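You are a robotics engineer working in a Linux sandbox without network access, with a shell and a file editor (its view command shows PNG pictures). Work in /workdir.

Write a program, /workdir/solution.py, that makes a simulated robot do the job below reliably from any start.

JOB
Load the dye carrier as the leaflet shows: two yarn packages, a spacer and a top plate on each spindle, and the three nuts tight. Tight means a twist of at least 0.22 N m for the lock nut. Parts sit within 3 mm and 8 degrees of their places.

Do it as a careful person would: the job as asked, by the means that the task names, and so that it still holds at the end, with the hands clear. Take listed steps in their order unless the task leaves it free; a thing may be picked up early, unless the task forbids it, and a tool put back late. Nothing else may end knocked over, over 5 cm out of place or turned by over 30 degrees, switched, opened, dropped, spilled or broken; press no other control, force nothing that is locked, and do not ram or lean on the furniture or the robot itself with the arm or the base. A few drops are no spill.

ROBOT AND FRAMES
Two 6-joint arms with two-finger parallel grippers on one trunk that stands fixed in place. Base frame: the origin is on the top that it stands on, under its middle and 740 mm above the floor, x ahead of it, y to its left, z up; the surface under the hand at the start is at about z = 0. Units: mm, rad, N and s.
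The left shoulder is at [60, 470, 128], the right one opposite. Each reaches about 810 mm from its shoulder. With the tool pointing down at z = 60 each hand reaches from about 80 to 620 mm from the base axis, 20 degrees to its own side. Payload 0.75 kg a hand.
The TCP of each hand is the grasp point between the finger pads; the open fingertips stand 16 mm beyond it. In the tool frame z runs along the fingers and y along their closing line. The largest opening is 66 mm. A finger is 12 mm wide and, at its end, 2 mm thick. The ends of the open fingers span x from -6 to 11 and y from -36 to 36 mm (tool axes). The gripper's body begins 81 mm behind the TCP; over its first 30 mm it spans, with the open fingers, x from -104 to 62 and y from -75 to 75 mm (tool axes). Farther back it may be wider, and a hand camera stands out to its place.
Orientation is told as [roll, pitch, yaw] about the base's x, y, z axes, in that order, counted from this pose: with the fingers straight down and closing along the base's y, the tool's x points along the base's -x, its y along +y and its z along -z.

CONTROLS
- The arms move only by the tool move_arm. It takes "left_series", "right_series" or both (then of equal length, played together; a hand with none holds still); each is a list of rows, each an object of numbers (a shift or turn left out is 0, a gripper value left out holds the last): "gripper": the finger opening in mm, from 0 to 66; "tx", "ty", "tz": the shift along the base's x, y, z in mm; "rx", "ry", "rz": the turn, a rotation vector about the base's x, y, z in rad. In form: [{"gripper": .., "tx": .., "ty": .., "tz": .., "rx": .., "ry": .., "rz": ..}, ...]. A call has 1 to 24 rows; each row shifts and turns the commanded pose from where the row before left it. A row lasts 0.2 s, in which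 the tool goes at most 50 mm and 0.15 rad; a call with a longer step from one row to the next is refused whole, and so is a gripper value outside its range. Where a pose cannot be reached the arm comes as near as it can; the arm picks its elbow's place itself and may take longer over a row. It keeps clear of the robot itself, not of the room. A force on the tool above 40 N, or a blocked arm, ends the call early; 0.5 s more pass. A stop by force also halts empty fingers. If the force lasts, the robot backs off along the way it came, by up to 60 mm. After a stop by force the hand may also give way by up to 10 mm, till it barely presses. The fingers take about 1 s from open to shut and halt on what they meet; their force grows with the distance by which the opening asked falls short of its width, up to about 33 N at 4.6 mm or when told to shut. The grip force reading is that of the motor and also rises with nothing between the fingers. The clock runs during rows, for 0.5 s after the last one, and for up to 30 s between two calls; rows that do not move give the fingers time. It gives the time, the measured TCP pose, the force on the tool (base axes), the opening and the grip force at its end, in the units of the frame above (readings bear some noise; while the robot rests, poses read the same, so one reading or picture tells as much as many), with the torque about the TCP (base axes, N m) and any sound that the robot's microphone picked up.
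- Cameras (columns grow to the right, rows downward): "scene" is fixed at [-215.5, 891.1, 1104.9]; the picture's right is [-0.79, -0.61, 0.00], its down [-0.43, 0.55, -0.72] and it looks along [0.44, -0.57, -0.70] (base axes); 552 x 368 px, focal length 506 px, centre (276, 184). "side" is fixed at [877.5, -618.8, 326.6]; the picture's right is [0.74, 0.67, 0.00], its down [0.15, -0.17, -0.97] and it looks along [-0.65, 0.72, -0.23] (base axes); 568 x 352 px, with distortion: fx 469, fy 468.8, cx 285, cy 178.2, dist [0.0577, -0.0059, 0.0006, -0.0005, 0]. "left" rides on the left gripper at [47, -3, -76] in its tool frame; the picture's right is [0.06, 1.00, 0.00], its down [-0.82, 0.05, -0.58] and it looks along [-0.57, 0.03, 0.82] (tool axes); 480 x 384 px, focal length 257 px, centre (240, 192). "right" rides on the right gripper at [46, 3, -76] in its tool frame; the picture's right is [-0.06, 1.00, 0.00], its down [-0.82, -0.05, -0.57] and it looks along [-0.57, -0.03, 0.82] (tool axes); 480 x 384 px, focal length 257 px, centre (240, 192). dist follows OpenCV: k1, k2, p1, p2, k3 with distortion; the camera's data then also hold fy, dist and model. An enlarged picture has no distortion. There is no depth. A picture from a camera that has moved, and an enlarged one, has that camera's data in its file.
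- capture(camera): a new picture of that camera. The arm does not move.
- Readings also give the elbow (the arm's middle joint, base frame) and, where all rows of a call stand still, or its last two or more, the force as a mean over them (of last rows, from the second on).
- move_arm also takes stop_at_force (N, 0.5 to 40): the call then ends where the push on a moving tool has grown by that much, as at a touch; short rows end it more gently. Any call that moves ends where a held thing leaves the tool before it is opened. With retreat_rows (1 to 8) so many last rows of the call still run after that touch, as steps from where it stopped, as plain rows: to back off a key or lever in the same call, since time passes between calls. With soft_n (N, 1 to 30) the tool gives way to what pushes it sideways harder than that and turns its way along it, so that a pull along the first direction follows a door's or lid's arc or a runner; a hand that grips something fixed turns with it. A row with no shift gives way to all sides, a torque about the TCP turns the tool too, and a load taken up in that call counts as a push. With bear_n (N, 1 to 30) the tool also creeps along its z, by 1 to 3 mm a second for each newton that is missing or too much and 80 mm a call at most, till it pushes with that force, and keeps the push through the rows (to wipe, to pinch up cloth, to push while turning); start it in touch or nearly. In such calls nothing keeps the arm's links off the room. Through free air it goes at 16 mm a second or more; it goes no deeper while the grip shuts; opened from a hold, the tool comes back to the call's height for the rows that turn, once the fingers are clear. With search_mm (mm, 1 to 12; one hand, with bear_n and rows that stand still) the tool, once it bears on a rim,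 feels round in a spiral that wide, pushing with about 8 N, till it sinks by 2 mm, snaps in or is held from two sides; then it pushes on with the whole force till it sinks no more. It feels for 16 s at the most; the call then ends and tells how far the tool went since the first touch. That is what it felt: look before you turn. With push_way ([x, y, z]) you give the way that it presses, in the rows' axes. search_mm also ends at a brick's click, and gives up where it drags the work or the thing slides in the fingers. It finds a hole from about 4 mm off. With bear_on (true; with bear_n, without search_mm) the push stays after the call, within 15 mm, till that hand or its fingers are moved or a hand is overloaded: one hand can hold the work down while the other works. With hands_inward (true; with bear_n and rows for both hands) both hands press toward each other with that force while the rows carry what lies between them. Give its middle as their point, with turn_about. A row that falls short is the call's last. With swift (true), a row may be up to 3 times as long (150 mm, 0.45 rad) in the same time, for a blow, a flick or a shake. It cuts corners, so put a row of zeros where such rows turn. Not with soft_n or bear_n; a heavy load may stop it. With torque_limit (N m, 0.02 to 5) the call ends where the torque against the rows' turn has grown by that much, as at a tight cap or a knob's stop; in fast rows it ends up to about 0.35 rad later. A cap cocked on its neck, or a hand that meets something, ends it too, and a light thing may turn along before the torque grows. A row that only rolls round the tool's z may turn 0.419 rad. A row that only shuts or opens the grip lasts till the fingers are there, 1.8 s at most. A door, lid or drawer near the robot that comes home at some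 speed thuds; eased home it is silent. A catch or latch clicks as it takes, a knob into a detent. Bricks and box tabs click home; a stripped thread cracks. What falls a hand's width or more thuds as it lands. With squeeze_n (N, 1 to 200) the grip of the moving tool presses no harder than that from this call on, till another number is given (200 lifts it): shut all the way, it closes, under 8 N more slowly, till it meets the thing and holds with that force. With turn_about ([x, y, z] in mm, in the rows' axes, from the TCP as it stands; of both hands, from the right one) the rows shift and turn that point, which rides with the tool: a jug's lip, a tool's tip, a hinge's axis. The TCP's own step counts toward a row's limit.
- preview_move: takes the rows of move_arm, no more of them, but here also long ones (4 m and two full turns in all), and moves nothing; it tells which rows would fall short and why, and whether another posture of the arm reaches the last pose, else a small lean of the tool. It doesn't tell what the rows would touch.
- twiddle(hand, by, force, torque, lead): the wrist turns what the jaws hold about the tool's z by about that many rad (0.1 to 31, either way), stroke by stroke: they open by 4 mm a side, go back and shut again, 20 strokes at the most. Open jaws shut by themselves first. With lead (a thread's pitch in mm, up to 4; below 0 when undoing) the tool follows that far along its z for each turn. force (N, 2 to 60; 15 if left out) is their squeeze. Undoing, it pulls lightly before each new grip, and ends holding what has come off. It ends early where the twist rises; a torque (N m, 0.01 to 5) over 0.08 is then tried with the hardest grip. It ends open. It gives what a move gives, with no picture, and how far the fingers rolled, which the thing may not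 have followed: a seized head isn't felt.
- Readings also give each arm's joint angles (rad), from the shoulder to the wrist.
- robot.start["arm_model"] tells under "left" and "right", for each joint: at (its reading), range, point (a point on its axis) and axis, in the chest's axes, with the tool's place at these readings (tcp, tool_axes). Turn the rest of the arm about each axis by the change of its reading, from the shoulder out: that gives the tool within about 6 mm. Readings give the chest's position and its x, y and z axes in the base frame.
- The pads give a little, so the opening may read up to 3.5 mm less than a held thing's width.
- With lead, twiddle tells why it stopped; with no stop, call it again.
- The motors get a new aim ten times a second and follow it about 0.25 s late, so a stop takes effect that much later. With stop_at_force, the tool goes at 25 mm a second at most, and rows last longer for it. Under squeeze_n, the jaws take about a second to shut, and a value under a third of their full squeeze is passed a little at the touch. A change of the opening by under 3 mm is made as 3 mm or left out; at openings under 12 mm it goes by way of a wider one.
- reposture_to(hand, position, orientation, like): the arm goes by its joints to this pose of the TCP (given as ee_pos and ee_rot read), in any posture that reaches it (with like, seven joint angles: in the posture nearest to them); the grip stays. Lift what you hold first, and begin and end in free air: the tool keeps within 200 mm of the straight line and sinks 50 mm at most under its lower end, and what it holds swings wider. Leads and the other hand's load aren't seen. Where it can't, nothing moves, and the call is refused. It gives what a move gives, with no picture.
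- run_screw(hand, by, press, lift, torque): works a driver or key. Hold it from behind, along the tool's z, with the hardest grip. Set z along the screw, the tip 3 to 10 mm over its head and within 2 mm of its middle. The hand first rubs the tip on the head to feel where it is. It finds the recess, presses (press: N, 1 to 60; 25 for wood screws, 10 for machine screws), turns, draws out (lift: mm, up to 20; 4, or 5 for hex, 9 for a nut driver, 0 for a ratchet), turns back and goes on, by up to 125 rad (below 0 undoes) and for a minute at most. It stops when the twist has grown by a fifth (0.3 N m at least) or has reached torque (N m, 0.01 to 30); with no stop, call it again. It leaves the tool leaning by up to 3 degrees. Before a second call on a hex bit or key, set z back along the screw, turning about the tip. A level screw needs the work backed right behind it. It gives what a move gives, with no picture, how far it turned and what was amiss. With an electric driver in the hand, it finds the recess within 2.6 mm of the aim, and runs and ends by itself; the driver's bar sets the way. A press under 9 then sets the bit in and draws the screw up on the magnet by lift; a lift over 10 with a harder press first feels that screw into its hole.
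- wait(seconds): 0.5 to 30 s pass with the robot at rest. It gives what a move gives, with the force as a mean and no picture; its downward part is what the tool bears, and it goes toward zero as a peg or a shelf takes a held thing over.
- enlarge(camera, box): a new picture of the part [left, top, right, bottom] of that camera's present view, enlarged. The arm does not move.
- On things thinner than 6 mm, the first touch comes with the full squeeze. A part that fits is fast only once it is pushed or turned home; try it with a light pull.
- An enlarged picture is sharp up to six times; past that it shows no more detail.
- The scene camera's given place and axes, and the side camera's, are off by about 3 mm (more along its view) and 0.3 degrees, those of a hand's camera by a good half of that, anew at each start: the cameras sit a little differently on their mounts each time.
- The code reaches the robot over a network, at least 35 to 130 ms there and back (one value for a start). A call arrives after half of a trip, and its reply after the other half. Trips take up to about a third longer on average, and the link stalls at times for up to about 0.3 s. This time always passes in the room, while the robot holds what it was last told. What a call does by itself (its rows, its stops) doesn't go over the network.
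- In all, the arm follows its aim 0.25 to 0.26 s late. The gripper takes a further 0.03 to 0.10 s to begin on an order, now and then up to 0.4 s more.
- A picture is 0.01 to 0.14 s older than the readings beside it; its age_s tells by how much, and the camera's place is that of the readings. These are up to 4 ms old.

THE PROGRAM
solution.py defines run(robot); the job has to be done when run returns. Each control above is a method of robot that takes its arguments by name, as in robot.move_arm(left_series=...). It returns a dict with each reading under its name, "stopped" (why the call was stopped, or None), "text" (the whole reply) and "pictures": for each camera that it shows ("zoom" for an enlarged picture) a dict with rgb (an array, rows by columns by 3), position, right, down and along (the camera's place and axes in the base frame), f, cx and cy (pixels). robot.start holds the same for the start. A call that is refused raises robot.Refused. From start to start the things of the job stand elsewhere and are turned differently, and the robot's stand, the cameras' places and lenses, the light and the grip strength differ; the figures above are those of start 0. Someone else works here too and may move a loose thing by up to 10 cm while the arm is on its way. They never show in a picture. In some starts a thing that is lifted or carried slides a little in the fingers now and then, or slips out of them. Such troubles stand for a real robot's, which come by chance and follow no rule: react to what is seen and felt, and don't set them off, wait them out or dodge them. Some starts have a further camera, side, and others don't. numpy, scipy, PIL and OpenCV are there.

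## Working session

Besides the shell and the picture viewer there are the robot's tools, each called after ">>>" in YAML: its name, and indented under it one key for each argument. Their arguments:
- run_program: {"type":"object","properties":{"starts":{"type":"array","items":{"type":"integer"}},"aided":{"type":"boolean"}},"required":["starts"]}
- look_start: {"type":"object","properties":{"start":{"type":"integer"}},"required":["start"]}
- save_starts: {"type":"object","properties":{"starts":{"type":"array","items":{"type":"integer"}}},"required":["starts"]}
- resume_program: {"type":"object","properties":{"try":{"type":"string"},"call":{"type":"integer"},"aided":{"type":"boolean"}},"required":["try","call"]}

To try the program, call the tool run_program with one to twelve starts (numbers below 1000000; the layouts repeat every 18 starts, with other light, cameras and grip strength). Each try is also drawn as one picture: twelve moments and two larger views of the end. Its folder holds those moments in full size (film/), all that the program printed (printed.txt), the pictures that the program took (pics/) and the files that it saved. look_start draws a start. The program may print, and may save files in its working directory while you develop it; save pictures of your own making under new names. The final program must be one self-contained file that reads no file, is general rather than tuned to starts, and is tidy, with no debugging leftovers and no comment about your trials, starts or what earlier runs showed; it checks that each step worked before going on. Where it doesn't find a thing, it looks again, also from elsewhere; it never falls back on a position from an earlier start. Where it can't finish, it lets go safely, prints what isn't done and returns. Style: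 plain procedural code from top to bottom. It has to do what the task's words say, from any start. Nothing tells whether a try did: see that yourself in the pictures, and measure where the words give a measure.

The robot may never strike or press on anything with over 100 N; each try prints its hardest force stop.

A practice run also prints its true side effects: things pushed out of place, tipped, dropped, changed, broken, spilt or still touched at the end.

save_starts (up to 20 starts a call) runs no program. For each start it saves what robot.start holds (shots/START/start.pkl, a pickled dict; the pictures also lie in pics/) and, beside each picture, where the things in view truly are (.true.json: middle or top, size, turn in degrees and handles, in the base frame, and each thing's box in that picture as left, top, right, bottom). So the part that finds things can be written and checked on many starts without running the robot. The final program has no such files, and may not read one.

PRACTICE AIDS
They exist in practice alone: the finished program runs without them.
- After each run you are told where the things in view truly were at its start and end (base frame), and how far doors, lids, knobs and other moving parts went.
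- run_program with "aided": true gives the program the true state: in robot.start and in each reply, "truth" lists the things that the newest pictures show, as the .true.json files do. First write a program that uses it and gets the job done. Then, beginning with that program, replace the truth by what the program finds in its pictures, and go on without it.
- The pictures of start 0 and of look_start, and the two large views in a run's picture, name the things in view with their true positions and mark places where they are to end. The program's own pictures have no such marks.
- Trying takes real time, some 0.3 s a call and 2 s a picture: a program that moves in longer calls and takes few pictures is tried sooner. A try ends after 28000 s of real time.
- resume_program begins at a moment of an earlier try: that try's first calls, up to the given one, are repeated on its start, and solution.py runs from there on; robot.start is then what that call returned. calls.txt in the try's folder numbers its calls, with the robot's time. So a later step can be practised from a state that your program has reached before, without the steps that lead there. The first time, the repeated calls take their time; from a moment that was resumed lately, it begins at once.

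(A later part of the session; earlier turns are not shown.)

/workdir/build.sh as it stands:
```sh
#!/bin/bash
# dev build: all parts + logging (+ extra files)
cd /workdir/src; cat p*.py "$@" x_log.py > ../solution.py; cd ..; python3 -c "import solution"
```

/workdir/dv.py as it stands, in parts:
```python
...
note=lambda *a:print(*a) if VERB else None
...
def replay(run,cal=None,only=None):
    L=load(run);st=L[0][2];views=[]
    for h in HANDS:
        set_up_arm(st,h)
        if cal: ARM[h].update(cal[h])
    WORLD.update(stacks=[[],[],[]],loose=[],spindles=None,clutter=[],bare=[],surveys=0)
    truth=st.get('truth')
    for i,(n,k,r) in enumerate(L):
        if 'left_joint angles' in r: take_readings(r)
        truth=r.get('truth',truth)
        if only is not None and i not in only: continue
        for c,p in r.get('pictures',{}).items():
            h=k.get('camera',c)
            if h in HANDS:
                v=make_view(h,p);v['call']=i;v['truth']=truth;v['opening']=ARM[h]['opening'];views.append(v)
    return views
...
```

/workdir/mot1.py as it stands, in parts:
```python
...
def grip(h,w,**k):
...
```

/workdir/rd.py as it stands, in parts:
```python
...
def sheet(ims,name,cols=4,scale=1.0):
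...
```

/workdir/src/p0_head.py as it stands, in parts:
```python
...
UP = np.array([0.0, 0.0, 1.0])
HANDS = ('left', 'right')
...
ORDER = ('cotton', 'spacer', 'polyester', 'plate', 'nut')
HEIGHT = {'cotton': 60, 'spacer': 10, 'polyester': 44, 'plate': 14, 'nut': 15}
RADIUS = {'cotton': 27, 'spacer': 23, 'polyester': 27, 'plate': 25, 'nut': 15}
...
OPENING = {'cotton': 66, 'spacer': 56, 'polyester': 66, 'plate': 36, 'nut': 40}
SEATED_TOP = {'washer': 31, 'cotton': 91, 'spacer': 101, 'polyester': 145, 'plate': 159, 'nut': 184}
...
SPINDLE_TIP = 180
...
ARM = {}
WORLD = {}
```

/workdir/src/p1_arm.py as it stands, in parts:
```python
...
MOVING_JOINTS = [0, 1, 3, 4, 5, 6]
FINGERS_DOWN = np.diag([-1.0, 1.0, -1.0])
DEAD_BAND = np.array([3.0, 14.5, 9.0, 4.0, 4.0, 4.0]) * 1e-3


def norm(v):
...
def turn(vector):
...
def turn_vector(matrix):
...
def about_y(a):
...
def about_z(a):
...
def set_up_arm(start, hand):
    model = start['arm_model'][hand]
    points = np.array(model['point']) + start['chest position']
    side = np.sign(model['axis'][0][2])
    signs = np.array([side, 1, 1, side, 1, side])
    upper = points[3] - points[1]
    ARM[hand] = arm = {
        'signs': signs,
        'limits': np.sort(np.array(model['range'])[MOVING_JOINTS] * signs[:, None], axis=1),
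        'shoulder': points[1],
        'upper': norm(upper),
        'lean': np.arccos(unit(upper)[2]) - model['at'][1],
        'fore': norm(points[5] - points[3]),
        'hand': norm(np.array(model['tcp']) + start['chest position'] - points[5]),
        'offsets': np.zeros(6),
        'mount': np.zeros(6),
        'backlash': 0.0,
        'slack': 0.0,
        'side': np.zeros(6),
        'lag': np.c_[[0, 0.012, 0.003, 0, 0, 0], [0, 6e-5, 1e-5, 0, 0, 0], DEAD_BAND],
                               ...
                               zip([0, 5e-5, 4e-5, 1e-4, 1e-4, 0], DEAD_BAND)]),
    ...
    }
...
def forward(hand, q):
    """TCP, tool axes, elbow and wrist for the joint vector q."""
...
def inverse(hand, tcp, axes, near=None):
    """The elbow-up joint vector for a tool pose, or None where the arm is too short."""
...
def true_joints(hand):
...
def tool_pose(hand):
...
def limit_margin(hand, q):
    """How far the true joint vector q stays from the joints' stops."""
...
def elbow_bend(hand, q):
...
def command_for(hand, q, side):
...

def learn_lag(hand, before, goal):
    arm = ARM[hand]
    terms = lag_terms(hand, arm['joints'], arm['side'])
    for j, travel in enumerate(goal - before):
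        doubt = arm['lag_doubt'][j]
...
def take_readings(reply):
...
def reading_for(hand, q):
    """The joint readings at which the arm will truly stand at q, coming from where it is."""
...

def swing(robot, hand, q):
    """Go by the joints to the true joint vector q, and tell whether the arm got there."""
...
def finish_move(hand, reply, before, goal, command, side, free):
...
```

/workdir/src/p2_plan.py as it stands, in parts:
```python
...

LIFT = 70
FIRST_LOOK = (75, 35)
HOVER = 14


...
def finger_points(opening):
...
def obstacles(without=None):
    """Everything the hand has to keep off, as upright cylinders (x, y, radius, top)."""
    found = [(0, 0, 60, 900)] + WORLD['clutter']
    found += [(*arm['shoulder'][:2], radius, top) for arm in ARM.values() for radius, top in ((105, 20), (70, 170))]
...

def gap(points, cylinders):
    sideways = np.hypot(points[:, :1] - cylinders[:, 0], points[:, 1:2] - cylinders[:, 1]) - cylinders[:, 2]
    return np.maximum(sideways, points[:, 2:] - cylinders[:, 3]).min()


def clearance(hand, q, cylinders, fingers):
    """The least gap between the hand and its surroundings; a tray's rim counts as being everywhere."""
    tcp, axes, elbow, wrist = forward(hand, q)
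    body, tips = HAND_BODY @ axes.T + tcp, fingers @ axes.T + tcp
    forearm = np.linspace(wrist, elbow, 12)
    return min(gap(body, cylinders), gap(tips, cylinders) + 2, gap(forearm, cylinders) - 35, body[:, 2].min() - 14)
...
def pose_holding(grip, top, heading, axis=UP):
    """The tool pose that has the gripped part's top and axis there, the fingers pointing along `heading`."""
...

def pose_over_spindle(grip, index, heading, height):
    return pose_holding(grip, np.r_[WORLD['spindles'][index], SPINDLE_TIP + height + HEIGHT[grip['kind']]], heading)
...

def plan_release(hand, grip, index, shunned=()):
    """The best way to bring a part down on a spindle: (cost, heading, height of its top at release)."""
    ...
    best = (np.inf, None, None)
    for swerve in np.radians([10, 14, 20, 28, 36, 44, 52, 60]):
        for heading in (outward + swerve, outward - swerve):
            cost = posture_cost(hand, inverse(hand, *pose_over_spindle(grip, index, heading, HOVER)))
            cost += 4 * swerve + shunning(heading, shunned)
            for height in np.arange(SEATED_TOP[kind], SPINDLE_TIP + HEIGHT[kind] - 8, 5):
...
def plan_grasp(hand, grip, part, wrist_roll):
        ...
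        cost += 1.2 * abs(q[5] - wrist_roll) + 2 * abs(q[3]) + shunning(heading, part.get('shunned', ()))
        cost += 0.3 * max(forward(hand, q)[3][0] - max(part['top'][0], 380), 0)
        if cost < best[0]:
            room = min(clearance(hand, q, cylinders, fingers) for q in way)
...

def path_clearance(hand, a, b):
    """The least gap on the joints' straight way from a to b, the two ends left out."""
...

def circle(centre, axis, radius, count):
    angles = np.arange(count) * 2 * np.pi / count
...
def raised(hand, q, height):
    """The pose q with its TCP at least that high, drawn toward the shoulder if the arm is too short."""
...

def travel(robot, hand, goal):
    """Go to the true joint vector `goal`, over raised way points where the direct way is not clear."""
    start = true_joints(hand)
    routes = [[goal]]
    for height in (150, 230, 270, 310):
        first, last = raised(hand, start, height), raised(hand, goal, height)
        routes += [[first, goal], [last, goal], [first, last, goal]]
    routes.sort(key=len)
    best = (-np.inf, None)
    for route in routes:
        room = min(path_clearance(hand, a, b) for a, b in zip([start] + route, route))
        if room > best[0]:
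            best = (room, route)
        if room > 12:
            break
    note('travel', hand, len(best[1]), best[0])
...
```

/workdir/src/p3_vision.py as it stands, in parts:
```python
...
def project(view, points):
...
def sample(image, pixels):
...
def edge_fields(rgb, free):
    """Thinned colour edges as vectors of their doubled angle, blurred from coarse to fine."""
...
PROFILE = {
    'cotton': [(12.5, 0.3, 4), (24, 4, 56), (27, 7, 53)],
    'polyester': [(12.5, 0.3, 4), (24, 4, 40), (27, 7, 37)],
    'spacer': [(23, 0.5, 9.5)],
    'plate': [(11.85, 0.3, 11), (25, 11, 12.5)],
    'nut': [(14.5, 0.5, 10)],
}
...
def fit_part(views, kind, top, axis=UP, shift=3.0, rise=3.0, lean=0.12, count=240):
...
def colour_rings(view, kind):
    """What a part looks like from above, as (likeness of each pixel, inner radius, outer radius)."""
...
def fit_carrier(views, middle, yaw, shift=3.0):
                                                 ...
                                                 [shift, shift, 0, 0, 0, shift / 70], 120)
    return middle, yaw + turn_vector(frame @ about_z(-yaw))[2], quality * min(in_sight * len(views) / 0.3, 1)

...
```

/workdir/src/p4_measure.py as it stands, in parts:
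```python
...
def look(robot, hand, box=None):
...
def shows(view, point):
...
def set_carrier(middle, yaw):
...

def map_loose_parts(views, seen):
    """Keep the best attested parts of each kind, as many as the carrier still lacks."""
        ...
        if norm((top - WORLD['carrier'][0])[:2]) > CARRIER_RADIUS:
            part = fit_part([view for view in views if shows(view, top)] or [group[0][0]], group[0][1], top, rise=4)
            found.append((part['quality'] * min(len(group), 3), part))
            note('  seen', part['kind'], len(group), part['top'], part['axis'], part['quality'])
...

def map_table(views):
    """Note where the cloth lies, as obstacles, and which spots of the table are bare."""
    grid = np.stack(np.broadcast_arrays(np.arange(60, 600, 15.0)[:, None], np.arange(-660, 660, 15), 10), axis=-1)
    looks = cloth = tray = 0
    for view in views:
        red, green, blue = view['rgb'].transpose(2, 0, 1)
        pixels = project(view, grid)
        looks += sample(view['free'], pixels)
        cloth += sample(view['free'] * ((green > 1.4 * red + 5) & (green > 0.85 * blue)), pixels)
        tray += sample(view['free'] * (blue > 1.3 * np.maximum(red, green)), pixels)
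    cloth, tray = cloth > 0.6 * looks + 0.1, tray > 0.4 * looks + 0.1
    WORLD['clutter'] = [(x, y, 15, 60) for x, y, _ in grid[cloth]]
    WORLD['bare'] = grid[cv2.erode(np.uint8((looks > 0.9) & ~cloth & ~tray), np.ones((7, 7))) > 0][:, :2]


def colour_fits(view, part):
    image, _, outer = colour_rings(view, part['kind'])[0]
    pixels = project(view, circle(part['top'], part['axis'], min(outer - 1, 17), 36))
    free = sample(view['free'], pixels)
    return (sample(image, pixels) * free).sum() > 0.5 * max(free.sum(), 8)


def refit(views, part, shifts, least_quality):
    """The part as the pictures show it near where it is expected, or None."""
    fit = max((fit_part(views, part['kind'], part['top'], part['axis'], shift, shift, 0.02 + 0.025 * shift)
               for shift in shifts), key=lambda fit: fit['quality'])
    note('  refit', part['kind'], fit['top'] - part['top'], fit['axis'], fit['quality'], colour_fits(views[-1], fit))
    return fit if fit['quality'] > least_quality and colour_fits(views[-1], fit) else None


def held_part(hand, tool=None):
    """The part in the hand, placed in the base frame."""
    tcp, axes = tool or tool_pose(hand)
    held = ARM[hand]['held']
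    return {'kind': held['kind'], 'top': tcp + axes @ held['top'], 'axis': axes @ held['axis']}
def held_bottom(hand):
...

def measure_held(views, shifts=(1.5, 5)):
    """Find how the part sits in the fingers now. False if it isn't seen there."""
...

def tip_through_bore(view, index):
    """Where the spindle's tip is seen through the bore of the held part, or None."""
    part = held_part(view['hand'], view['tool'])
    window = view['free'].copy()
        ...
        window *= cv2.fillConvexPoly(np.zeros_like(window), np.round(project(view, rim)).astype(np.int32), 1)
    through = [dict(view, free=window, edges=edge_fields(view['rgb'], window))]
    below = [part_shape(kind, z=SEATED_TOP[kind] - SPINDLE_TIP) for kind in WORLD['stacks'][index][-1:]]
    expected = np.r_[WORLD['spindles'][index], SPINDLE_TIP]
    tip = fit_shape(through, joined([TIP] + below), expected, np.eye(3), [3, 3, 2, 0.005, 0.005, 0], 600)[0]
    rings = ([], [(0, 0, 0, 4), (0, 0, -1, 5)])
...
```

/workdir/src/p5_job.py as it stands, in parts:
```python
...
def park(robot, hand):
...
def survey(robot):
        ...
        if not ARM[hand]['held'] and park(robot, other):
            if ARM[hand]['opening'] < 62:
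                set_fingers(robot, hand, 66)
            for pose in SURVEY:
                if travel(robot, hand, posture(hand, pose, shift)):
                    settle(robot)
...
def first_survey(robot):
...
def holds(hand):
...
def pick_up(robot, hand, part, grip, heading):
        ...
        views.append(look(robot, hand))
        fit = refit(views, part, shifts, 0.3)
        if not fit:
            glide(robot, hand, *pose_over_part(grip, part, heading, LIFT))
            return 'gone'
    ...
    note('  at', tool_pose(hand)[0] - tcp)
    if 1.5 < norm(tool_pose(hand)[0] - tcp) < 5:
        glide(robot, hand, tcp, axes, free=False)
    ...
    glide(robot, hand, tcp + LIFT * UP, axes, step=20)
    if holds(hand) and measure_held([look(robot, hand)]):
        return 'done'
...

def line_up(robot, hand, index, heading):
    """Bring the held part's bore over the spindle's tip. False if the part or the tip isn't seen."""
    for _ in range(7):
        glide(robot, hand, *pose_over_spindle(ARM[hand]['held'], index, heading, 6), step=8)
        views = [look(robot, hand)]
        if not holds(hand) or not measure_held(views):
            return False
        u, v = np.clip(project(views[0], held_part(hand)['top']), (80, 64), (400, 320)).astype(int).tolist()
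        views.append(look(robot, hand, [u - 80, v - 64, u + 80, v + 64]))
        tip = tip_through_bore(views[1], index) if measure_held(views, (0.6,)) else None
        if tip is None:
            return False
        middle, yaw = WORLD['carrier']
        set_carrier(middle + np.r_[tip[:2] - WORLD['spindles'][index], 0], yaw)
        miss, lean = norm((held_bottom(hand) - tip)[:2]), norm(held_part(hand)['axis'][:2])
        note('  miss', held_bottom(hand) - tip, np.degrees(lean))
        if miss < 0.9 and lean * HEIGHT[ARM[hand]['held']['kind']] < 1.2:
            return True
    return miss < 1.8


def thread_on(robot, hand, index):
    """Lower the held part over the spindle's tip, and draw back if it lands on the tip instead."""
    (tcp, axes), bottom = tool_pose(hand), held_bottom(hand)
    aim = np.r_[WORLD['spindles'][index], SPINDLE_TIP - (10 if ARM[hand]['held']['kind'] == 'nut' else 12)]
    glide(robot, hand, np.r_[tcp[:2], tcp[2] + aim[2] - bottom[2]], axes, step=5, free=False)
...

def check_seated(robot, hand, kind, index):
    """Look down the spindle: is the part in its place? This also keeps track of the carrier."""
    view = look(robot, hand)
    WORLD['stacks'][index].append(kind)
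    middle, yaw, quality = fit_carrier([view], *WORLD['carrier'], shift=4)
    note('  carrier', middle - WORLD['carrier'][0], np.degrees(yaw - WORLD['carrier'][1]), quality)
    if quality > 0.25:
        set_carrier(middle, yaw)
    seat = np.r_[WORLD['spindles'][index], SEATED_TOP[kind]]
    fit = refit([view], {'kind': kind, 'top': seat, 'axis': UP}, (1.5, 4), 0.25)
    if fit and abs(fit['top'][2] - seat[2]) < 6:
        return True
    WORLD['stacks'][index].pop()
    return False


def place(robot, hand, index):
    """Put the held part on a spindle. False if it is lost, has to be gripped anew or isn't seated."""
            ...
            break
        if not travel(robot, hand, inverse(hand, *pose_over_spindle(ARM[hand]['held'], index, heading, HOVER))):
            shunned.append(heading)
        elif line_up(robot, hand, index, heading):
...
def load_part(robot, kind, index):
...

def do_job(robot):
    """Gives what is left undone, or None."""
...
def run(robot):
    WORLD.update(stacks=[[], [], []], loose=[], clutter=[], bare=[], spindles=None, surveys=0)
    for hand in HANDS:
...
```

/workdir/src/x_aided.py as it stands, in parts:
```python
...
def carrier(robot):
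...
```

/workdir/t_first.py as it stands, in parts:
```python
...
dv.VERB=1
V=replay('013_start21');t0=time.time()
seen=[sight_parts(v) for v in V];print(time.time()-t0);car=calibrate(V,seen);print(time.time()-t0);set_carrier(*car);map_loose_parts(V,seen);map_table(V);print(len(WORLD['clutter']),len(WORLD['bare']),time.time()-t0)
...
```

View /workdir/v/s.png

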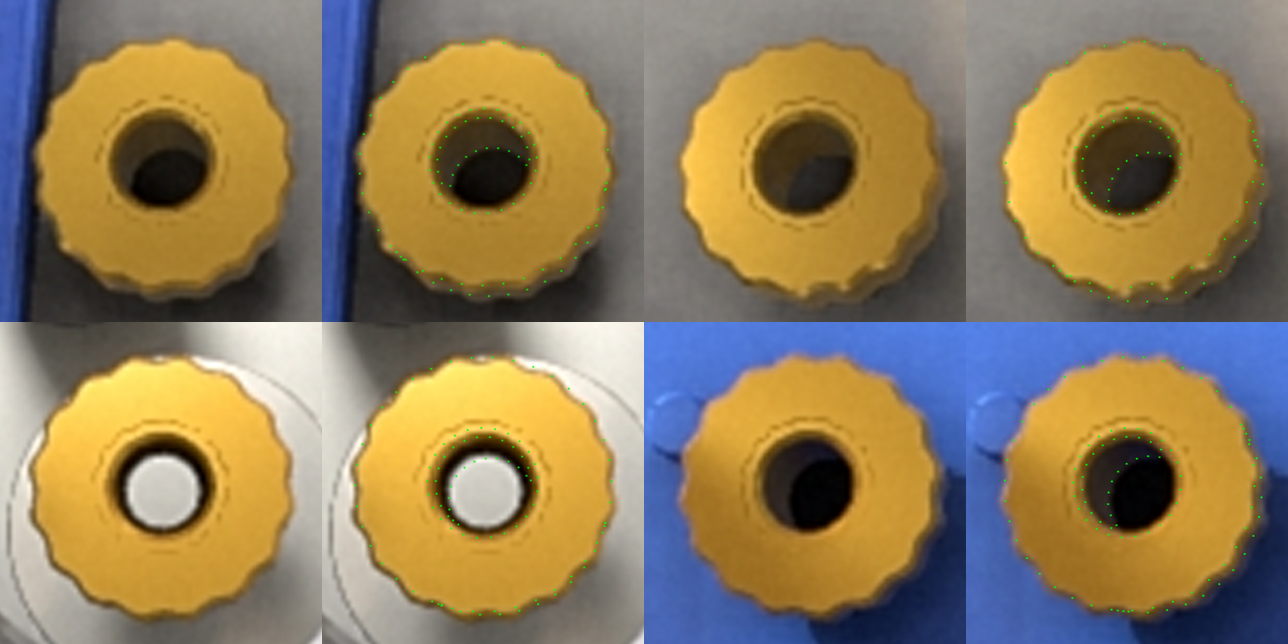

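```bash
cd /workdir; cp -r src src_v1; python3 - <<'E'
import re
def sub(f,a,b,n=1):
    s=open(f).read();assert s.count(a)>=1,(f,a);open(f,'w').write(s.replace(a,b) if n==0 else s.replace(a,b,n))
def cut(f,a,b,new):
    s=open(f).read();i=s.index(a);j=s.index(b,i) if b else len(s);open(f,'w').write(s[:i]+new+s[j:])
f='src/p1_arm.py'
sub(f,"DEAD_BAND = np.array([3.0, 14.5, 9.0, 4.0, 4.0, 4.0]) * 1e-3\n","DEAD_BAND = np.array([3.0, 17.0, 9.0, 4.0, 4.0, 4.0]) * 1e-3\nWAIST_LIMIT = 1.34\n")
sub(f,"    upper = points[3] - points[1]\n","    limits = np.sort(np.array(model['range'])[MOVING_JOINTS] * signs[:, None], axis=1)\n    limits[0] = -WAIST_LIMIT, WAIST_LIMIT\n    upper = points[3] - points[1]\n")
sub(f,"'limits': np.sort(np.array(model['range'])[MOVING_JOINTS] * signs[:, None], axis=1),","'limits': limits,")
cut(f,'def swing(',None,'''def finish_move(hand, reply, command, side):
    """Note the arm's new command, and tell whether the move ran to its end."""
    arm = ARM[hand]
    arrived = not reply['stopped'] and 'out of reach' not in reply['text']
    arm['side'] = side * arrived
    arm['command'] = command if arrived else command_for(hand, arm['joints'], arm['side'])
    if not arrived: note('STOP', hand, reply['stopped'], [line for line in reply['text'].split('\\n') if 'reach' in line])
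    return arrived


def rows_between(a, b):
    shift, spin = b[0] - a[0], turn_vector(b[1] @ a[1].T)
    count = int(max(norm(shift) / 49, norm(spin) / 0.147)) + 1
    return [dict(zip(('tx', 'ty', 'tz', 'rx', 'ry', 'rz'), (np.r_[shift, spin] / count).tolist()))
            for _ in range(count)]


def follow(robot, hand, path, free=True, opening=None):
    """Move through a list of true joint vectors. `free` says that the hand touches nothing."""
    arm = ARM[hand]
    before = goal = arm['joints']
    command, side = arm['command'], arm['side']
    rows = [] if opening is None else [{'gripper': opening}]
    for q in path:
        reading = reading_for(hand, q)
        side = np.where(np.abs(reading - goal) > 0.0015 / len(path), np.sign(reading - goal), side)
        aim = command_for(hand, reading, side)
        rows += rows_between(forward(hand, command), forward(hand, aim))
        goal, command = reading, aim
    rows.append({})
    for first in range(0, len(rows), 24):
        reply = take_readings(robot.move_arm(**{hand + '_series': rows[first:first + 24]}))
        if not finish_move(hand, reply, command, side):
            return False
    if free:
        learn_lag(hand, goal - before)
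    return True


def joint_line(a, b, step):
    return list(np.linspace(a, b, int(np.abs(b - a).max() / step) + 2)[1:])


def swing(robot, hand, q):
    """Go quickly to the true joint vector q; shoulder and elbow rather end too high than too low."""
    arm = ARM[hand]
    goal = reading_for(hand, q)
    travel = np.where(np.abs(goal - arm['joints']) > 0.06, goal - arm['joints'], 0)
    side = np.where(travel, np.sign(travel), [0, -1, -1, 0, 0, 0])
    command = command_for(hand, goal, side)
    tcp, axes = forward(hand, command)[:2]
    try:
        reply = take_readings(robot.reposture_to(
            hand=hand, position=tcp.tolist(),
            orientation=Rotation.from_matrix(axes @ FINGERS_DOWN).as_euler('xyz').tolist(),
            like=np.insert(command * arm['signs'], 2, 0).tolist()))
    except robot.Refused:
        note('refused', hand, arm['joints'], command)
        return follow(robot, hand, joint_line(true_joints(hand), q, 0.09))
    if not finish_move(hand, reply, command, side):
        return False
    learn_lag(hand, travel)
    return True


def glide(robot, hand, tcp, axes=None, step=30, free=True, opening=None):
    """Move the tool along a straight line, `step` mm a row, as far as the arm reaches."""
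    origin, start_axes = tool_pose(hand)
    spin = np.zeros(3) if axes is None else turn_vector(axes @ start_axes.T)
    count = int(max(norm(tcp - origin) / step, norm(spin) / 0.11)) + 1
    shares = np.arange(1, count + 1) / count
    if count > 1:
        shares = np.insert(shares, -1, 1 - 0.3 / count)
    path = [true_joints(hand)]
    for share in shares:
        q = inverse(hand, origin + share * (tcp - origin), turn(share * spin) @ start_axes, path[-1])
        if q is None or np.abs(q - path[-1]).max() > 0.8:
            break
        path.append(q)
    return follow(robot, hand, path[1:], free, opening) and len(path) > len(shares)


def creep(robot, hand, tcp, axes, sides=None):
    """Come down on a pose with each joint arriving from a set side, so that its friction repeats.

    Without `sides` they are those that the joints keep on the way further down. Gives the sides.
    """
    q = inverse(hand, tcp, axes, true_joints(hand))
    lower = inverse(hand, tcp - 10 * UP, axes, q)
    if q is None or lower is None:
        return sides
    if sides is None:
        sides = np.where(lower - q > [0, -0.002, 0, 0, 0, 0], 1, -1)
    run_up = sides * np.maximum(np.abs(lower - q), 0.01)
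    path = joint_line(true_joints(hand), q - run_up, 0.05) + [q - share * run_up for share in (1, 0.55, 0.2, 0)]
    if follow(robot, hand, path, free=False):
        ARM[hand]['lag'][:, 0] += np.clip(true_joints(hand) - q, -0.012, 0.012)
    note('  creep', (true_joints(hand) - q) * 1e3, tool_pose(hand)[0] - tcp)
    return sides


def set_fingers(robot, hand, opening):
    take_readings(robot.move_arm(**{hand + '_series': [{'gripper': opening}]}))
''')
sub(f,"def learn_lag(hand, before, goal):","def learn_lag(hand, travels):")
sub(f,"enumerate(goal - before):","enumerate(travels):")

f='src/p2_plan.py'
sub(f,"LIFT = 70\nFIRST_LOOK = (75, 35)\nHOVER = 14\n","LIFT = 85\nBESIDE_PART = (80, 35)\nBESIDE_SPINDLE = (32, 60)\nHOVER = 9\n")
sub(f,"FIRST_LOOK","BESIDE_PART",0)
sub(f,"found = [(0, 0, 60, 900)] + WORLD['clutter']","found = [(0, 0, 35, 900), (0, 0, 65, 70)] + WORLD['clutter']")
cut(f,'def gap(','def clearance','''def gap(points, cylinders):
    """The least gap between the points and the cylinders, 99 at the most."""
    low, high = points.min(axis=0), points.max(axis=0)
    apart = np.maximum(low[:2] - cylinders[:, :2], cylinders[:, :2] - high[:2]).max(axis=1) - cylinders[:, 2]
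    near = cylinders[np.maximum(apart, low[2] - cylinders[:, 3]) < 99]
    sideways = np.hypot(points[:, :1] - near[:, 0], points[:, 1:2] - near[:, 1]) - near[:, 2]
    return np.maximum(sideways, points[:, 2:] - near[:, 3]).min(initial=99)


''')
cut(f,'def pose_over_spindle(','def plan_release','''def pose_over_spindle(grip, index, heading, height, back=0):
    top = np.r_[WORLD['spindles'][index], SPINDLE_TIP + height + HEIGHT[grip['kind']]]
    return pose_holding(grip, top - back * about_z(heading)[:, 0], heading)


def posture_cost(hand, q):
    """Zero for an easy posture, rising near full stretch, a straight wrist, a joint's stop or the arm's foot."""
    if q is None or limit_margin(hand, q) < 0.05 or elbow_bend(hand, q) < 0.25 or q[4] < 0.2 or abs(q[3]) > 2:
        return np.inf
    tcp, _, _, wrist = forward(hand, q)
    line = np.linspace(tcp, wrist, 6) - ARM[hand]['shoulder']
    from_foot = np.hypot(np.hypot(*line[:, :2].T), np.maximum(line[:, 2] + 20, 0)).min()
    return (40 * max(0.65 - elbow_bend(hand, q), 0) + 25 * max(0.6 - q[4], 0)
            + 60 * max(0.15 - limit_margin(hand, q), 0) + 2 * max(155 - from_foot, 0))


def shunning(heading, shunned):
    """A cost for having the fingers close along the same line as in an attempt that failed."""
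    return sum(40 * np.cos(heading - other) ** 12 for other in shunned)


''')
sub(f,"""    for swerve in np.radians([10, 14, 20, 28, 36, 44, 52, 60]):
        for heading in (outward + swerve, outward - swerve):
            cost = posture_cost(hand, inverse(hand, *pose_over_spindle(grip, index, heading, HOVER)))
""","""    for swerve in np.radians([10, 14, 20, 28, 36, 44, 52, 60, 70, 80]):
        for heading in (outward + swerve, outward - swerve):
            way = [inverse(hand, *pose_over_spindle(grip, index, heading, *offset))
                   for offset in ((HOVER + 8,), BESIDE_SPINDLE)]
            cost = max(posture_cost(hand, q) for q in way)
            if cost == np.inf or np.ptp(way, axis=0)[5] > 1:
                continue
""")
sub(f,"""        cost += 0.3 * max(forward(hand, q)[3][0] - max(part['top'][0], 380), 0)
""","""        tcp, axes, _, wrist = forward(hand, q)
        cost += 0.3 * max(wrist[0] - max(part['top'][0], 380), 0)
        cost += 3 * max(5 - gap(fingers @ axes.T + tcp, WORLD['rims']), 0)
""")
cut(f,'def path_clearance(','def circle','''def path_risk(hand, a, b):
    """How much the joints' straight way from a to b grazes things, given that the arm may sag."""
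    arm = ARM[hand]
    cylinders, points = obstacles() + (0, 0, 0, 16), finger_points(arm['opening'])
    if arm['held']:
        kind, top, axis = (arm['held'][key] for key in ('kind', 'top', 'axis'))
        rim = np.vstack([circle(top - depth * axis, axis, share * RADIUS[kind], 16)
                         for depth in (0, HEIGHT[kind] / 2, HEIGHT[kind]) for share in (0.3, 0.65, 1)])
        points = np.vstack([points, rim])
    return sum(max(12 - clearance(hand, q, cylinders, points), 0) ** 2 for q in joint_line(a, b, 0.04))


''')
cut(f,'def travel(',None,'''def travel(robot, hand, goal):
    """Go to the true joint vector `goal`, over raised way points where the direct way is not clear."""
    start = true_joints(hand)
    routes = [[goal]]
    for height in (170, 240, 280, 320):
        first, last = raised(hand, start, height), raised(hand, goal, height)
        routes += [[first, goal], [last, goal], [first, last, goal]]
    best = (np.inf, None)
    for route in sorted(routes, key=len):
        if best[0] > 10 * len(route):
            risk = 10 * len(route) + sum(path_risk(hand, a, b) for a, b in zip([start] + route, route))
            best = min(best, (risk, route), key=lambda choice: choice[0])
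    if best[0] > 30: note('travel', hand, len(best[1]), best[0])
    return all(swing(robot, hand, q) for q in best[1])
''')

f='src/p3_vision.py'
sub(f,"'nut': [(14.5, 0.5, 10)]","'nut': [(14.35, 0.5, 10)]")
sub(f,"min(in_sight * len(views) / 0.3, 1)","min(in_sight * len(views) / 0.15, 1)")

f='src/p4_measure.py'
sub(f,"""            part = fit_part([view for view in views if shows(view, top)] or [group[0][0]], group[0][1], top, rise=4)
""","""            showing = [view for view in views if shows(view, top)] or [group[0][0]]
            part = fit_loose_part(showing, {'kind': group[0][1], 'top': top, 'axis': UP}, (3,))
""")
sub(f,"def map_loose_parts(",'''def fit_near(views, part, shifts):
    return max((fit_part(views, part['kind'], part['top'], part['axis'], shift, shift, 0.03 + 0.025 * shift)
                for shift in shifts), key=lambda fit: fit['quality'])


def fit_loose_part(views, part, shifts):
    """A part is taken to stand flat unless a lean fits the pictures clearly better."""
    leaning = fit_near(views, part, shifts)
    flat = fit_part(views, part['kind'], leaning['top'], UP, 1.5, 2, 0.003)
    note('   flat', flat['quality'], leaning['quality'], leaning['axis'])
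    return leaning if leaning['quality'] > flat['quality'] + (0.06 if part['kind'] == 'nut' else 0.02) else flat


def map_loose_parts(''')
cut(f,'def map_table(','def held_part(','''def map_table(views):
    """Note where the cloth lies, where the trays' rims run and which spots of the table are bare."""
    cell, corner = 4, np.array([40, -660])
    grid = np.stack(np.broadcast_arrays(np.arange(corner[0], 620.0, cell)[:, None],
                                        np.arange(corner[1], 660, cell), 8), axis=-1)
    looks = cloth = tray = 0
    for view in views:
        red, green, blue = view['rgb'].transpose(2, 0, 1)
        pixels = project(view, grid)
        looks += sample(view['free'], pixels)
        cloth += sample(view['free'] * ((green > 1.4 * red + 5) & (green > 0.85 * blue)), pixels)
        tray += sample(view['free'] * (blue > 1.3 * np.maximum(red, green)), pixels)
    cloth, tray = cloth > 0.6 * looks + 0.1, np.uint8(tray > 0.4 * looks + 0.1)
    rims = []
    for contour in cv2.findContours(tray, cv2.RETR_EXTERNAL, cv2.CHAIN_APPROX_SIMPLE)[0]:
        if cv2.contourArea(contour) * cell ** 2 > 150 ** 2:
            box = corner + cell * cv2.boxPoints(cv2.minAreaRect(contour))[:, ::-1]
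            rims += [(x, y, 3, 12) for a, b in zip(box, np.roll(box, 1, axis=0)) for x, y in np.linspace(a, b, 60)]
    bare = cv2.erode(np.uint8((looks > 0.9) & ~cloth & (tray == 0)), np.ones((25, 25))) > 0
    WORLD['rims'] = np.reshape(rims, (-1, 4))
    WORLD['clutter'] = [(x, y, 15, 60) for x, y, _ in grid[::4, ::4][cloth[::4, ::4]]]
    WORLD['bare'] = grid[::4, ::4][bare[::4, ::4]][:, :2]


def confirmed(view, part, least_quality):
    """Do the edges and the colour of the part's top agree with the picture?"""
    image, _, outer = colour_rings(view, part['kind'])[0]
    pixels = project(view, circle(part['top'], part['axis'], min(outer - 1, 17), 36))
    free = sample(view['free'], pixels)
    note('  fit', part['kind'], part['top'], part['axis'], part['quality'], (sample(image, pixels) * free).sum() / max(free.sum(), 8))
    return part['quality'] > least_quality and (sample(image, pixels) * free).sum() > 0.5 * max(free.sum(), 8)


''')
cut(f,'def measure_held(','def tip_through_bore','''def measure_held(view, shifts=(1.5, 5)):
    """Find how the part sits in the fingers now. False if it isn't seen there."""
    hand, (tcp, axes) = view['hand'], view['tool']
    fit = fit_near([view], held_part(hand), shifts)
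    if not confirmed(view, fit, 0.28):
        return False
    ARM[hand]['held'].update(top=axes.T @ (fit['top'] - tcp), axis=axes.T @ fit['axis'])
    return True


def only(view, free):
    return dict(view, free=free, edges=edge_fields(view['rgb'], free))


def past_held_part(view):
    """The view with the held part blanked out."""
    part = held_part(view['hand'])
    rims = np.vstack([circle(part['top'] - depth * part['axis'], part['axis'], radius + 1, 24)
                      for radius, *depths in PROFILE[part['kind']] for depth in depths])
    hull = cv2.convexHull(project(view, rims).astype(np.int32))
    return only(view, cv2.fillConvexPoly(view['free'].copy(), hull, 0))


def track_carrier(view):
    """Correct the carrier's place from a picture. False if it isn't seen near where it was."""
    middle, yaw, quality = fit_carrier([view], *WORLD['carrier'], shift=3)
    note('  carrier', middle - WORLD['carrier'][0], np.degrees(yaw - WORLD['carrier'][1]), quality)
    if quality > 0.28:
        set_carrier(middle, yaw)
    return quality > 0.28


''')
sub(f,"""def held_part(hand, tool=None):
    \"\"\"The part in the hand, placed in the base frame.\"\"\"
    tcp, axes = tool or tool_pose(hand)""","""def held_part(hand):
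    \"\"\"The part in the hand, placed in the base frame.\"\"\"
    tcp, axes = tool_pose(hand)""")
sub(f,"part = held_part(view['hand'], view['tool'])","part = held_part(view['hand'])")
sub(f,"through = [dict(view, free=window, edges=edge_fields(view['rgb'], window))]","through = [only(view, window)]")
sub(f,"[3, 3, 2, 0.005, 0.005, 0], 600)","[2, 2, 2, 0.005, 0.005, 0], 400)")

f='src/p5_job.py'
sub(f,"FIRST_LOOK","BESIDE_PART",0)
sub(f,"""        fit = refit(views, part, shifts, 0.3)
        if not fit:
""","""        fit = fit_loose_part(views, part, shifts)
        if not confirmed(views[-1], fit, 0.3):
""")
sub(f,"    set_fingers(robot, hand, 66)\n    views = []\n    for shifts","    if ARM[hand]['opening'] < 62:\n        set_fingers(robot, hand, 66)\n    views = []\n    for shifts")
sub(f,"if 1.5 < norm(tool_pose(hand)[0] - tcp) < 5:","if 2.6 < norm(tool_pose(hand)[0] - tcp) < 6:")
sub(f,"measure_held([look(robot, hand)])","measure_held(look(robot, hand))",0)
cut(f,'def line_up(','def thread_on','''def line_up(robot, hand, index, heading):
    """From beside the spindle, bring the held part's bore over its tip. False if either isn't seen."""
    view, sides = look(robot, hand), None
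    if not (holds(hand) and measure_held(view) and track_carrier(past_held_part(view))):
        return False
    u, v = np.clip(project(view, held_part(hand)['top']), (90, 72), (390, 312)).astype(int).tolist()
    for attempt in range(6):
        sides = creep(robot, hand, *pose_over_spindle(ARM[hand]['held'], index, heading, HOVER), sides)
        view = look(robot, hand, [u - 90, v - 72, u + 90, v + 72])
        if not (holds(hand) and (measure_held(view, (1,)) or measure_held(view))):
            return False
        tip = tip_through_bore(view, index)
        if tip is not None:
            middle, yaw = WORLD['carrier']
            set_carrier(middle + np.r_[tip[:2] - WORLD['spindles'][index], 0], yaw)
        part = held_part(hand)
        miss = norm(held_bottom(hand)[:2] - WORLD['spindles'][index])
        skew = norm(part['axis'][:2]) * HEIGHT[part['kind']]
        note('  miss', held_bottom(hand) - np.r_[WORLD['spindles'][index], SPINDLE_TIP], np.degrees(norm(part['axis'][:2])))
        if miss < 0.8 + 0.15 * attempt and skew < 1 + 0.2 * attempt:
            break
    return True


''')
cut(f,'def check_seated(','def place(','''def check_seated(robot, hand, kind, index):
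    """Look down the spindle: is the part in its place? This also keeps track of the carrier."""
    view = look(robot, hand)
    WORLD['stacks'][index].append(kind)
    track_carrier(view)
    seat = np.r_[WORLD['spindles'][index], SEATED_TOP[kind]]
    fit = fit_near([view], {'kind': kind, 'top': seat, 'axis': UP}, (1.5, 4))
    if confirmed(view, fit, 0.25) and abs(fit['top'][2] - seat[2]) < 6:
        return True
    WORLD['stacks'][index].pop()
    return False


''')
sub(f,"""        if not travel(robot, hand, inverse(hand, *pose_over_spindle(ARM[hand]['held'], index, heading, HOVER))):
""","""        beside = pose_over_spindle(ARM[hand]['held'], index, heading, *BESIDE_SPINDLE)
        if not travel(robot, hand, inverse(hand, *beside)):
""")
sub(f,"loose=[], clutter=[], bare=[], spindles=None","loose=[], clutter=[], spindles=None")
s=open(f).read();i=s.index('def do_job(');open('src/p7_run.py','w').write('\n\n# ---------------------------------------------------------------- the job\n\n'+s[i:]);open(f,'w').write(s[:i].rstrip()+'\n')
E
cat > src/p6_nuts.py <<'E'


# ---------------------------------------------------------------- tightening the nuts

NUT_TRAVEL = 10
THREAD_PITCH = 1.5
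ROLL_RANGE = 2.9
LIGHT_GRIP = 28.2


def turning_pose(hand, index, tilt, heading, nut_top, roll=0.0):
    """The joint vector that has the nut's knurl between the pads, or None. Spindles far out need a tilt."""
    axes = about_z(heading) @ about_y(np.pi - tilt)
    q = inverse(hand, np.r_[WORLD['spindles'][index], nut_top - 5] - 6 * axes[:, 2], axes)
    return None if q is None else np.r_[q[:5], roll]


def plan_turning(index):
    """The most upright way to hold a nut while the wrist rolls right round: (cost, hand, tilt, heading)."""
    cylinders, fingers = obstacles(), finger_points(OPENING['nut'])
    cylinders = cylinders[np.hypot(*(cylinders[:, :2] - WORLD['spindles'][index]).T) > 1]
    best = (np.inf, None, None, None)
    for tilt in np.radians(np.arange(0, 33, 2)):
        for hand in HANDS:
            for heading in np.radians(np.arange(0, 360 if tilt else 1, 10)):
                q = turning_pose(hand, index, tilt, heading, SEATED_TOP['nut'])
                cost = 100 * tilt + 0.5 * posture_cost(hand, q)
                if cost < best[0] and all(clearance(hand, np.r_[q[:5], roll], cylinders, fingers) > 10
                                          for roll in np.linspace(-3, 3, 13)):
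                    best = (cost, hand, tilt, heading)
    return best


def roll_wrist(robot, hand, to, step, opening, **options):
    """Set the fingers, then roll the tool about its own axis. Gives the reply."""
    arm = ARM[hand]
    angle = to - arm['command'][5]
    count = min(int(abs(angle) / step) + 1, 22)
    spin = forward(hand, arm['command'])[1][:, 2] * np.clip(angle / count, -step, step)
    rows = [{'gripper': opening}] + [dict(zip(('rx', 'ry', 'rz'), spin.tolist()))] * count
    reply = take_readings(robot.move_arm(**{hand + '_series': rows}, **options))
    arm['command'] = np.r_[arm['command'][:5], arm['joints'][5] if reply['stopped'] else
                           arm['command'][5] + count * np.clip(angle / count, -step, step)]
    note('  roll', arm['joints'], tool_pose(hand)[0], arm['torque'] @ tool_pose(hand)[1][:, 2], arm['force'], arm['opening'], reply[hand + '_grip_force'], reply['stopped'])
    return reply
E
cat > src/x_one.py <<'E'

def truth(robot):
    for n,k,r in robot.log[::-1]:
        if 'truth' in r: return [(t['name'][:4],t['centre'],t['yaw']) for t in r['truth'] if 'carrier' in t['name'] or ('nut' in t['name'] and t['centre'][2]>100)]
def do_job(robot):
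    first_survey(robot)
    plans=[plan_turning(i) for i in range(3)];note(plans)
    index=int(np.argmax([p[0] for p in plans]))
    for kind in ORDER:
        if not load_part(robot,kind,index): return 'x'
    cost,hand,tilt,heading=plan_turning(index);top=184;arm=ARM[hand]
    park(robot,HANDS[hand=='left'])
    q=turning_pose(hand,index,tilt,heading,top,-ROLL_RANGE)
    travel(robot,hand,raised(hand,q,245))
    set_fingers(robot,hand,66)
    track_carrier(look(robot,hand))
    q=turning_pose(hand,index,tilt,heading,top,-ROLL_RANGE);tcp,axes=forward(hand,q)[:2]
    glide(robot,hand,tcp-24*axes[:,2],axes)
    track_carrier(look(robot,hand))
    q=turning_pose(hand,index,tilt,heading,top,-ROLL_RANGE);tcp,axes=forward(hand,q)[:2]
    sides=creep(robot,hand,tcp,axes)
    note(truth(robot))
    for stroke in range(10):
        r=roll_wrist(robot,hand,ROLL_RANGE,.41,LIGHT_GRIP,torque_limit=.15)
        if r['stopped']: print(r['text'][-600:])
        look(robot,hand);note(truth(robot))
        top=max(top-(arm['joints'][5]+ROLL_RANGE)*1.5/2/np.pi,174)
        if r['stopped'] and top<178: break
        roll_wrist(robot,hand,-ROLL_RANGE,.41,40)
        q=turning_pose(hand,index,tilt,heading,top,-ROLL_RANGE);tcp,axes=forward(hand,q)[:2]
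        note('  off',tool_pose(hand)[0]-tcp)
        if norm(tool_pose(hand)[0]-tcp)>2.5: creep(robot,hand,tcp,axes,sides)
    roll_wrist(robot,hand,-.3,.41,40)
    set_fingers(robot,hand,0)
    for i in range(25):
        r=roll_wrist(robot,hand,arm['command'][5]+.03,.41,0)
        note(truth(robot),[l for l in r['text'].split('\n') if 'sound' in l or 'hear' in l])
        if abs(arm['torque']@tool_pose(hand)[1][:,2])>.6: break
    look(robot,hand)
    set_fingers(robot,hand,66)
    glide(robot,hand,tool_pose(hand)[0]-40*tool_pose(hand)[1][:,2])
    look(robot,hand);note(truth(robot))
E
sed -i "s/clutter=\[\],bare=\[\],surveys=0/clutter=[],bare=[],rims=np.zeros((0,4)),surveys=0/" dv.py
./build.sh x_one.py; cat >> t_first.py <<'E'
for x,y,r,t in WORLD['rims']: cv2.circle(im,(int(700-y),int(700-x)),2,(0,128,255),-1)
sheet([im],'s',1,.6)
print([plan_turning(i) for i in range(3)])
E
sed -i 's/013_start21/013_start22/' t_first.py; OMP_NUM_THREADS=1 OPENBLAS_NUM_THREADS=1 python3 t_first.py 2>&1 | cut -c1-250
```

```text
27.543288707733154
42.05904722213745
   flat 0.6033867879149448 0.6052464101497269 [0.02 0.01 1.  ]
  seen spacer 7 [ 286.82 -338.08   15.01] [0. 0. 1.] 0.6033867879149448
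   flat 0.6208570902813006 0.6229710840079711 [-0.02 -0.    1.  ]
  seen spacer 7 [ 285.8  -257.97   15.01] [-0.  0.  1.] 0.6208570902813006
   flat 0.627733864048628 0.6279613858113926 [ 0. -0.  1.]
  seen spacer 6 [ 284.94 -177.84   15.07] [ 0. -0.  1.] 0.627733864048628
   flat 0.5756668093213294 0.5759655040878183 [-0.01  0.    1.  ]
  seen cotton 6 [383.21 322.03  65.12] [-0.  0.  1.] 0.5756668093213294
   flat 0.5764317497863369 0.5776469954113567 [-0.02  0.    1.  ]
  seen polyester 6 [336.07 241.24  49.27] [-0.  0.  1.] 0.5764317497863369
   flat 0.5774296547257417 0.5835443944058677 [ 0.09 -0.1   0.99]
  seen nut 6 [ 226.04 -242.41   20.73] [ 0. -0.  1.] 0.5774296547257417
   flat 0.5689565532084383 0.5734150322977333 [0.12 0.03 0.99]
  seen nut 6 [ 193.75 -308.88   20.5 ] [0. 0. 1.] 0.5689565532084383
   flat 0.6413750248719642 0.6420401174232734 [0.01 0.   1.  ]
  seen plate 5 [ 368.13 -257.01   19.16] [0. 0. 1.] 0.6413750248719642
   flat 0.5854687821277553 0.5853734554429448 [ 0. -0.  1.]
  seen cotton 5 [215.51 301.39  65.75] [0. 0. 1.] 0.5854687821277553
   flat 0.6202874291584234 0.6229702975127568 [0.01 0.01 1.  ]
  seen plate 4 [ 367.19 -177.05   19.22] [0. 0. 1.] 0.6202874291584234
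   flat 0.4375375411401976 0.5846868586976928 [0.02 0.23 0.97]
  seen polyester 4 [204.21 406.61  46.77] [0.02 0.23 0.97] 0.5846868586976928
   flat 0.6316395016167226 0.632718797296615 [0.01 0.   1.  ]
  seen plate 4 [ 368.95 -336.88   19.51] [ 0. -0.  1.] 0.6316395016167226
   flat 0.5242851654844963 0.5879490031297927 [0.08 0.06 1.  ]
  seen polyester 3 [163.65 160.3   50.46] [0.08 0.06 1.  ] 0.5879490031297927
   flat 0.5679893378010648 0.5765420658293247 [-0.03 -0.08  1.  ]
  seen nut 3 [ 189.06 -147.28   20.75] [-0. -0.  1.] 0.5679893378010648
   flat 0.5886164898898475 0.588510070893768 [0. 0. 1.]
  seen cotton 3 [286.66 157.82  65.38] [-0.  0.  1.] 0.5886164898898475
127 1403 48.12574625015259
cotton 13.77717306180817 left 0.5235987755982988 1.4665379524230957
spacer 8.47797055153194 right 1.7016960206944713 1.6691677570343018
polyester 3.5589379432004318 left 2.2252947962927703 0.8791697025299072
plate 3.692976440145962 right 0.0 1.5121688842773438
nut 4.16758966313149 right 4.057890510886816 1.6973388195037842
[(np.float64(0.0), 'left', np.float64(0.0), np.float64(0.0)), (np.float64(0.0), 'right', np.float64(0.0), np.float64(0.0)), (np.float64(3.381389940411493), 'right', np.float64(0.0), np.float64(0.0))]
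```

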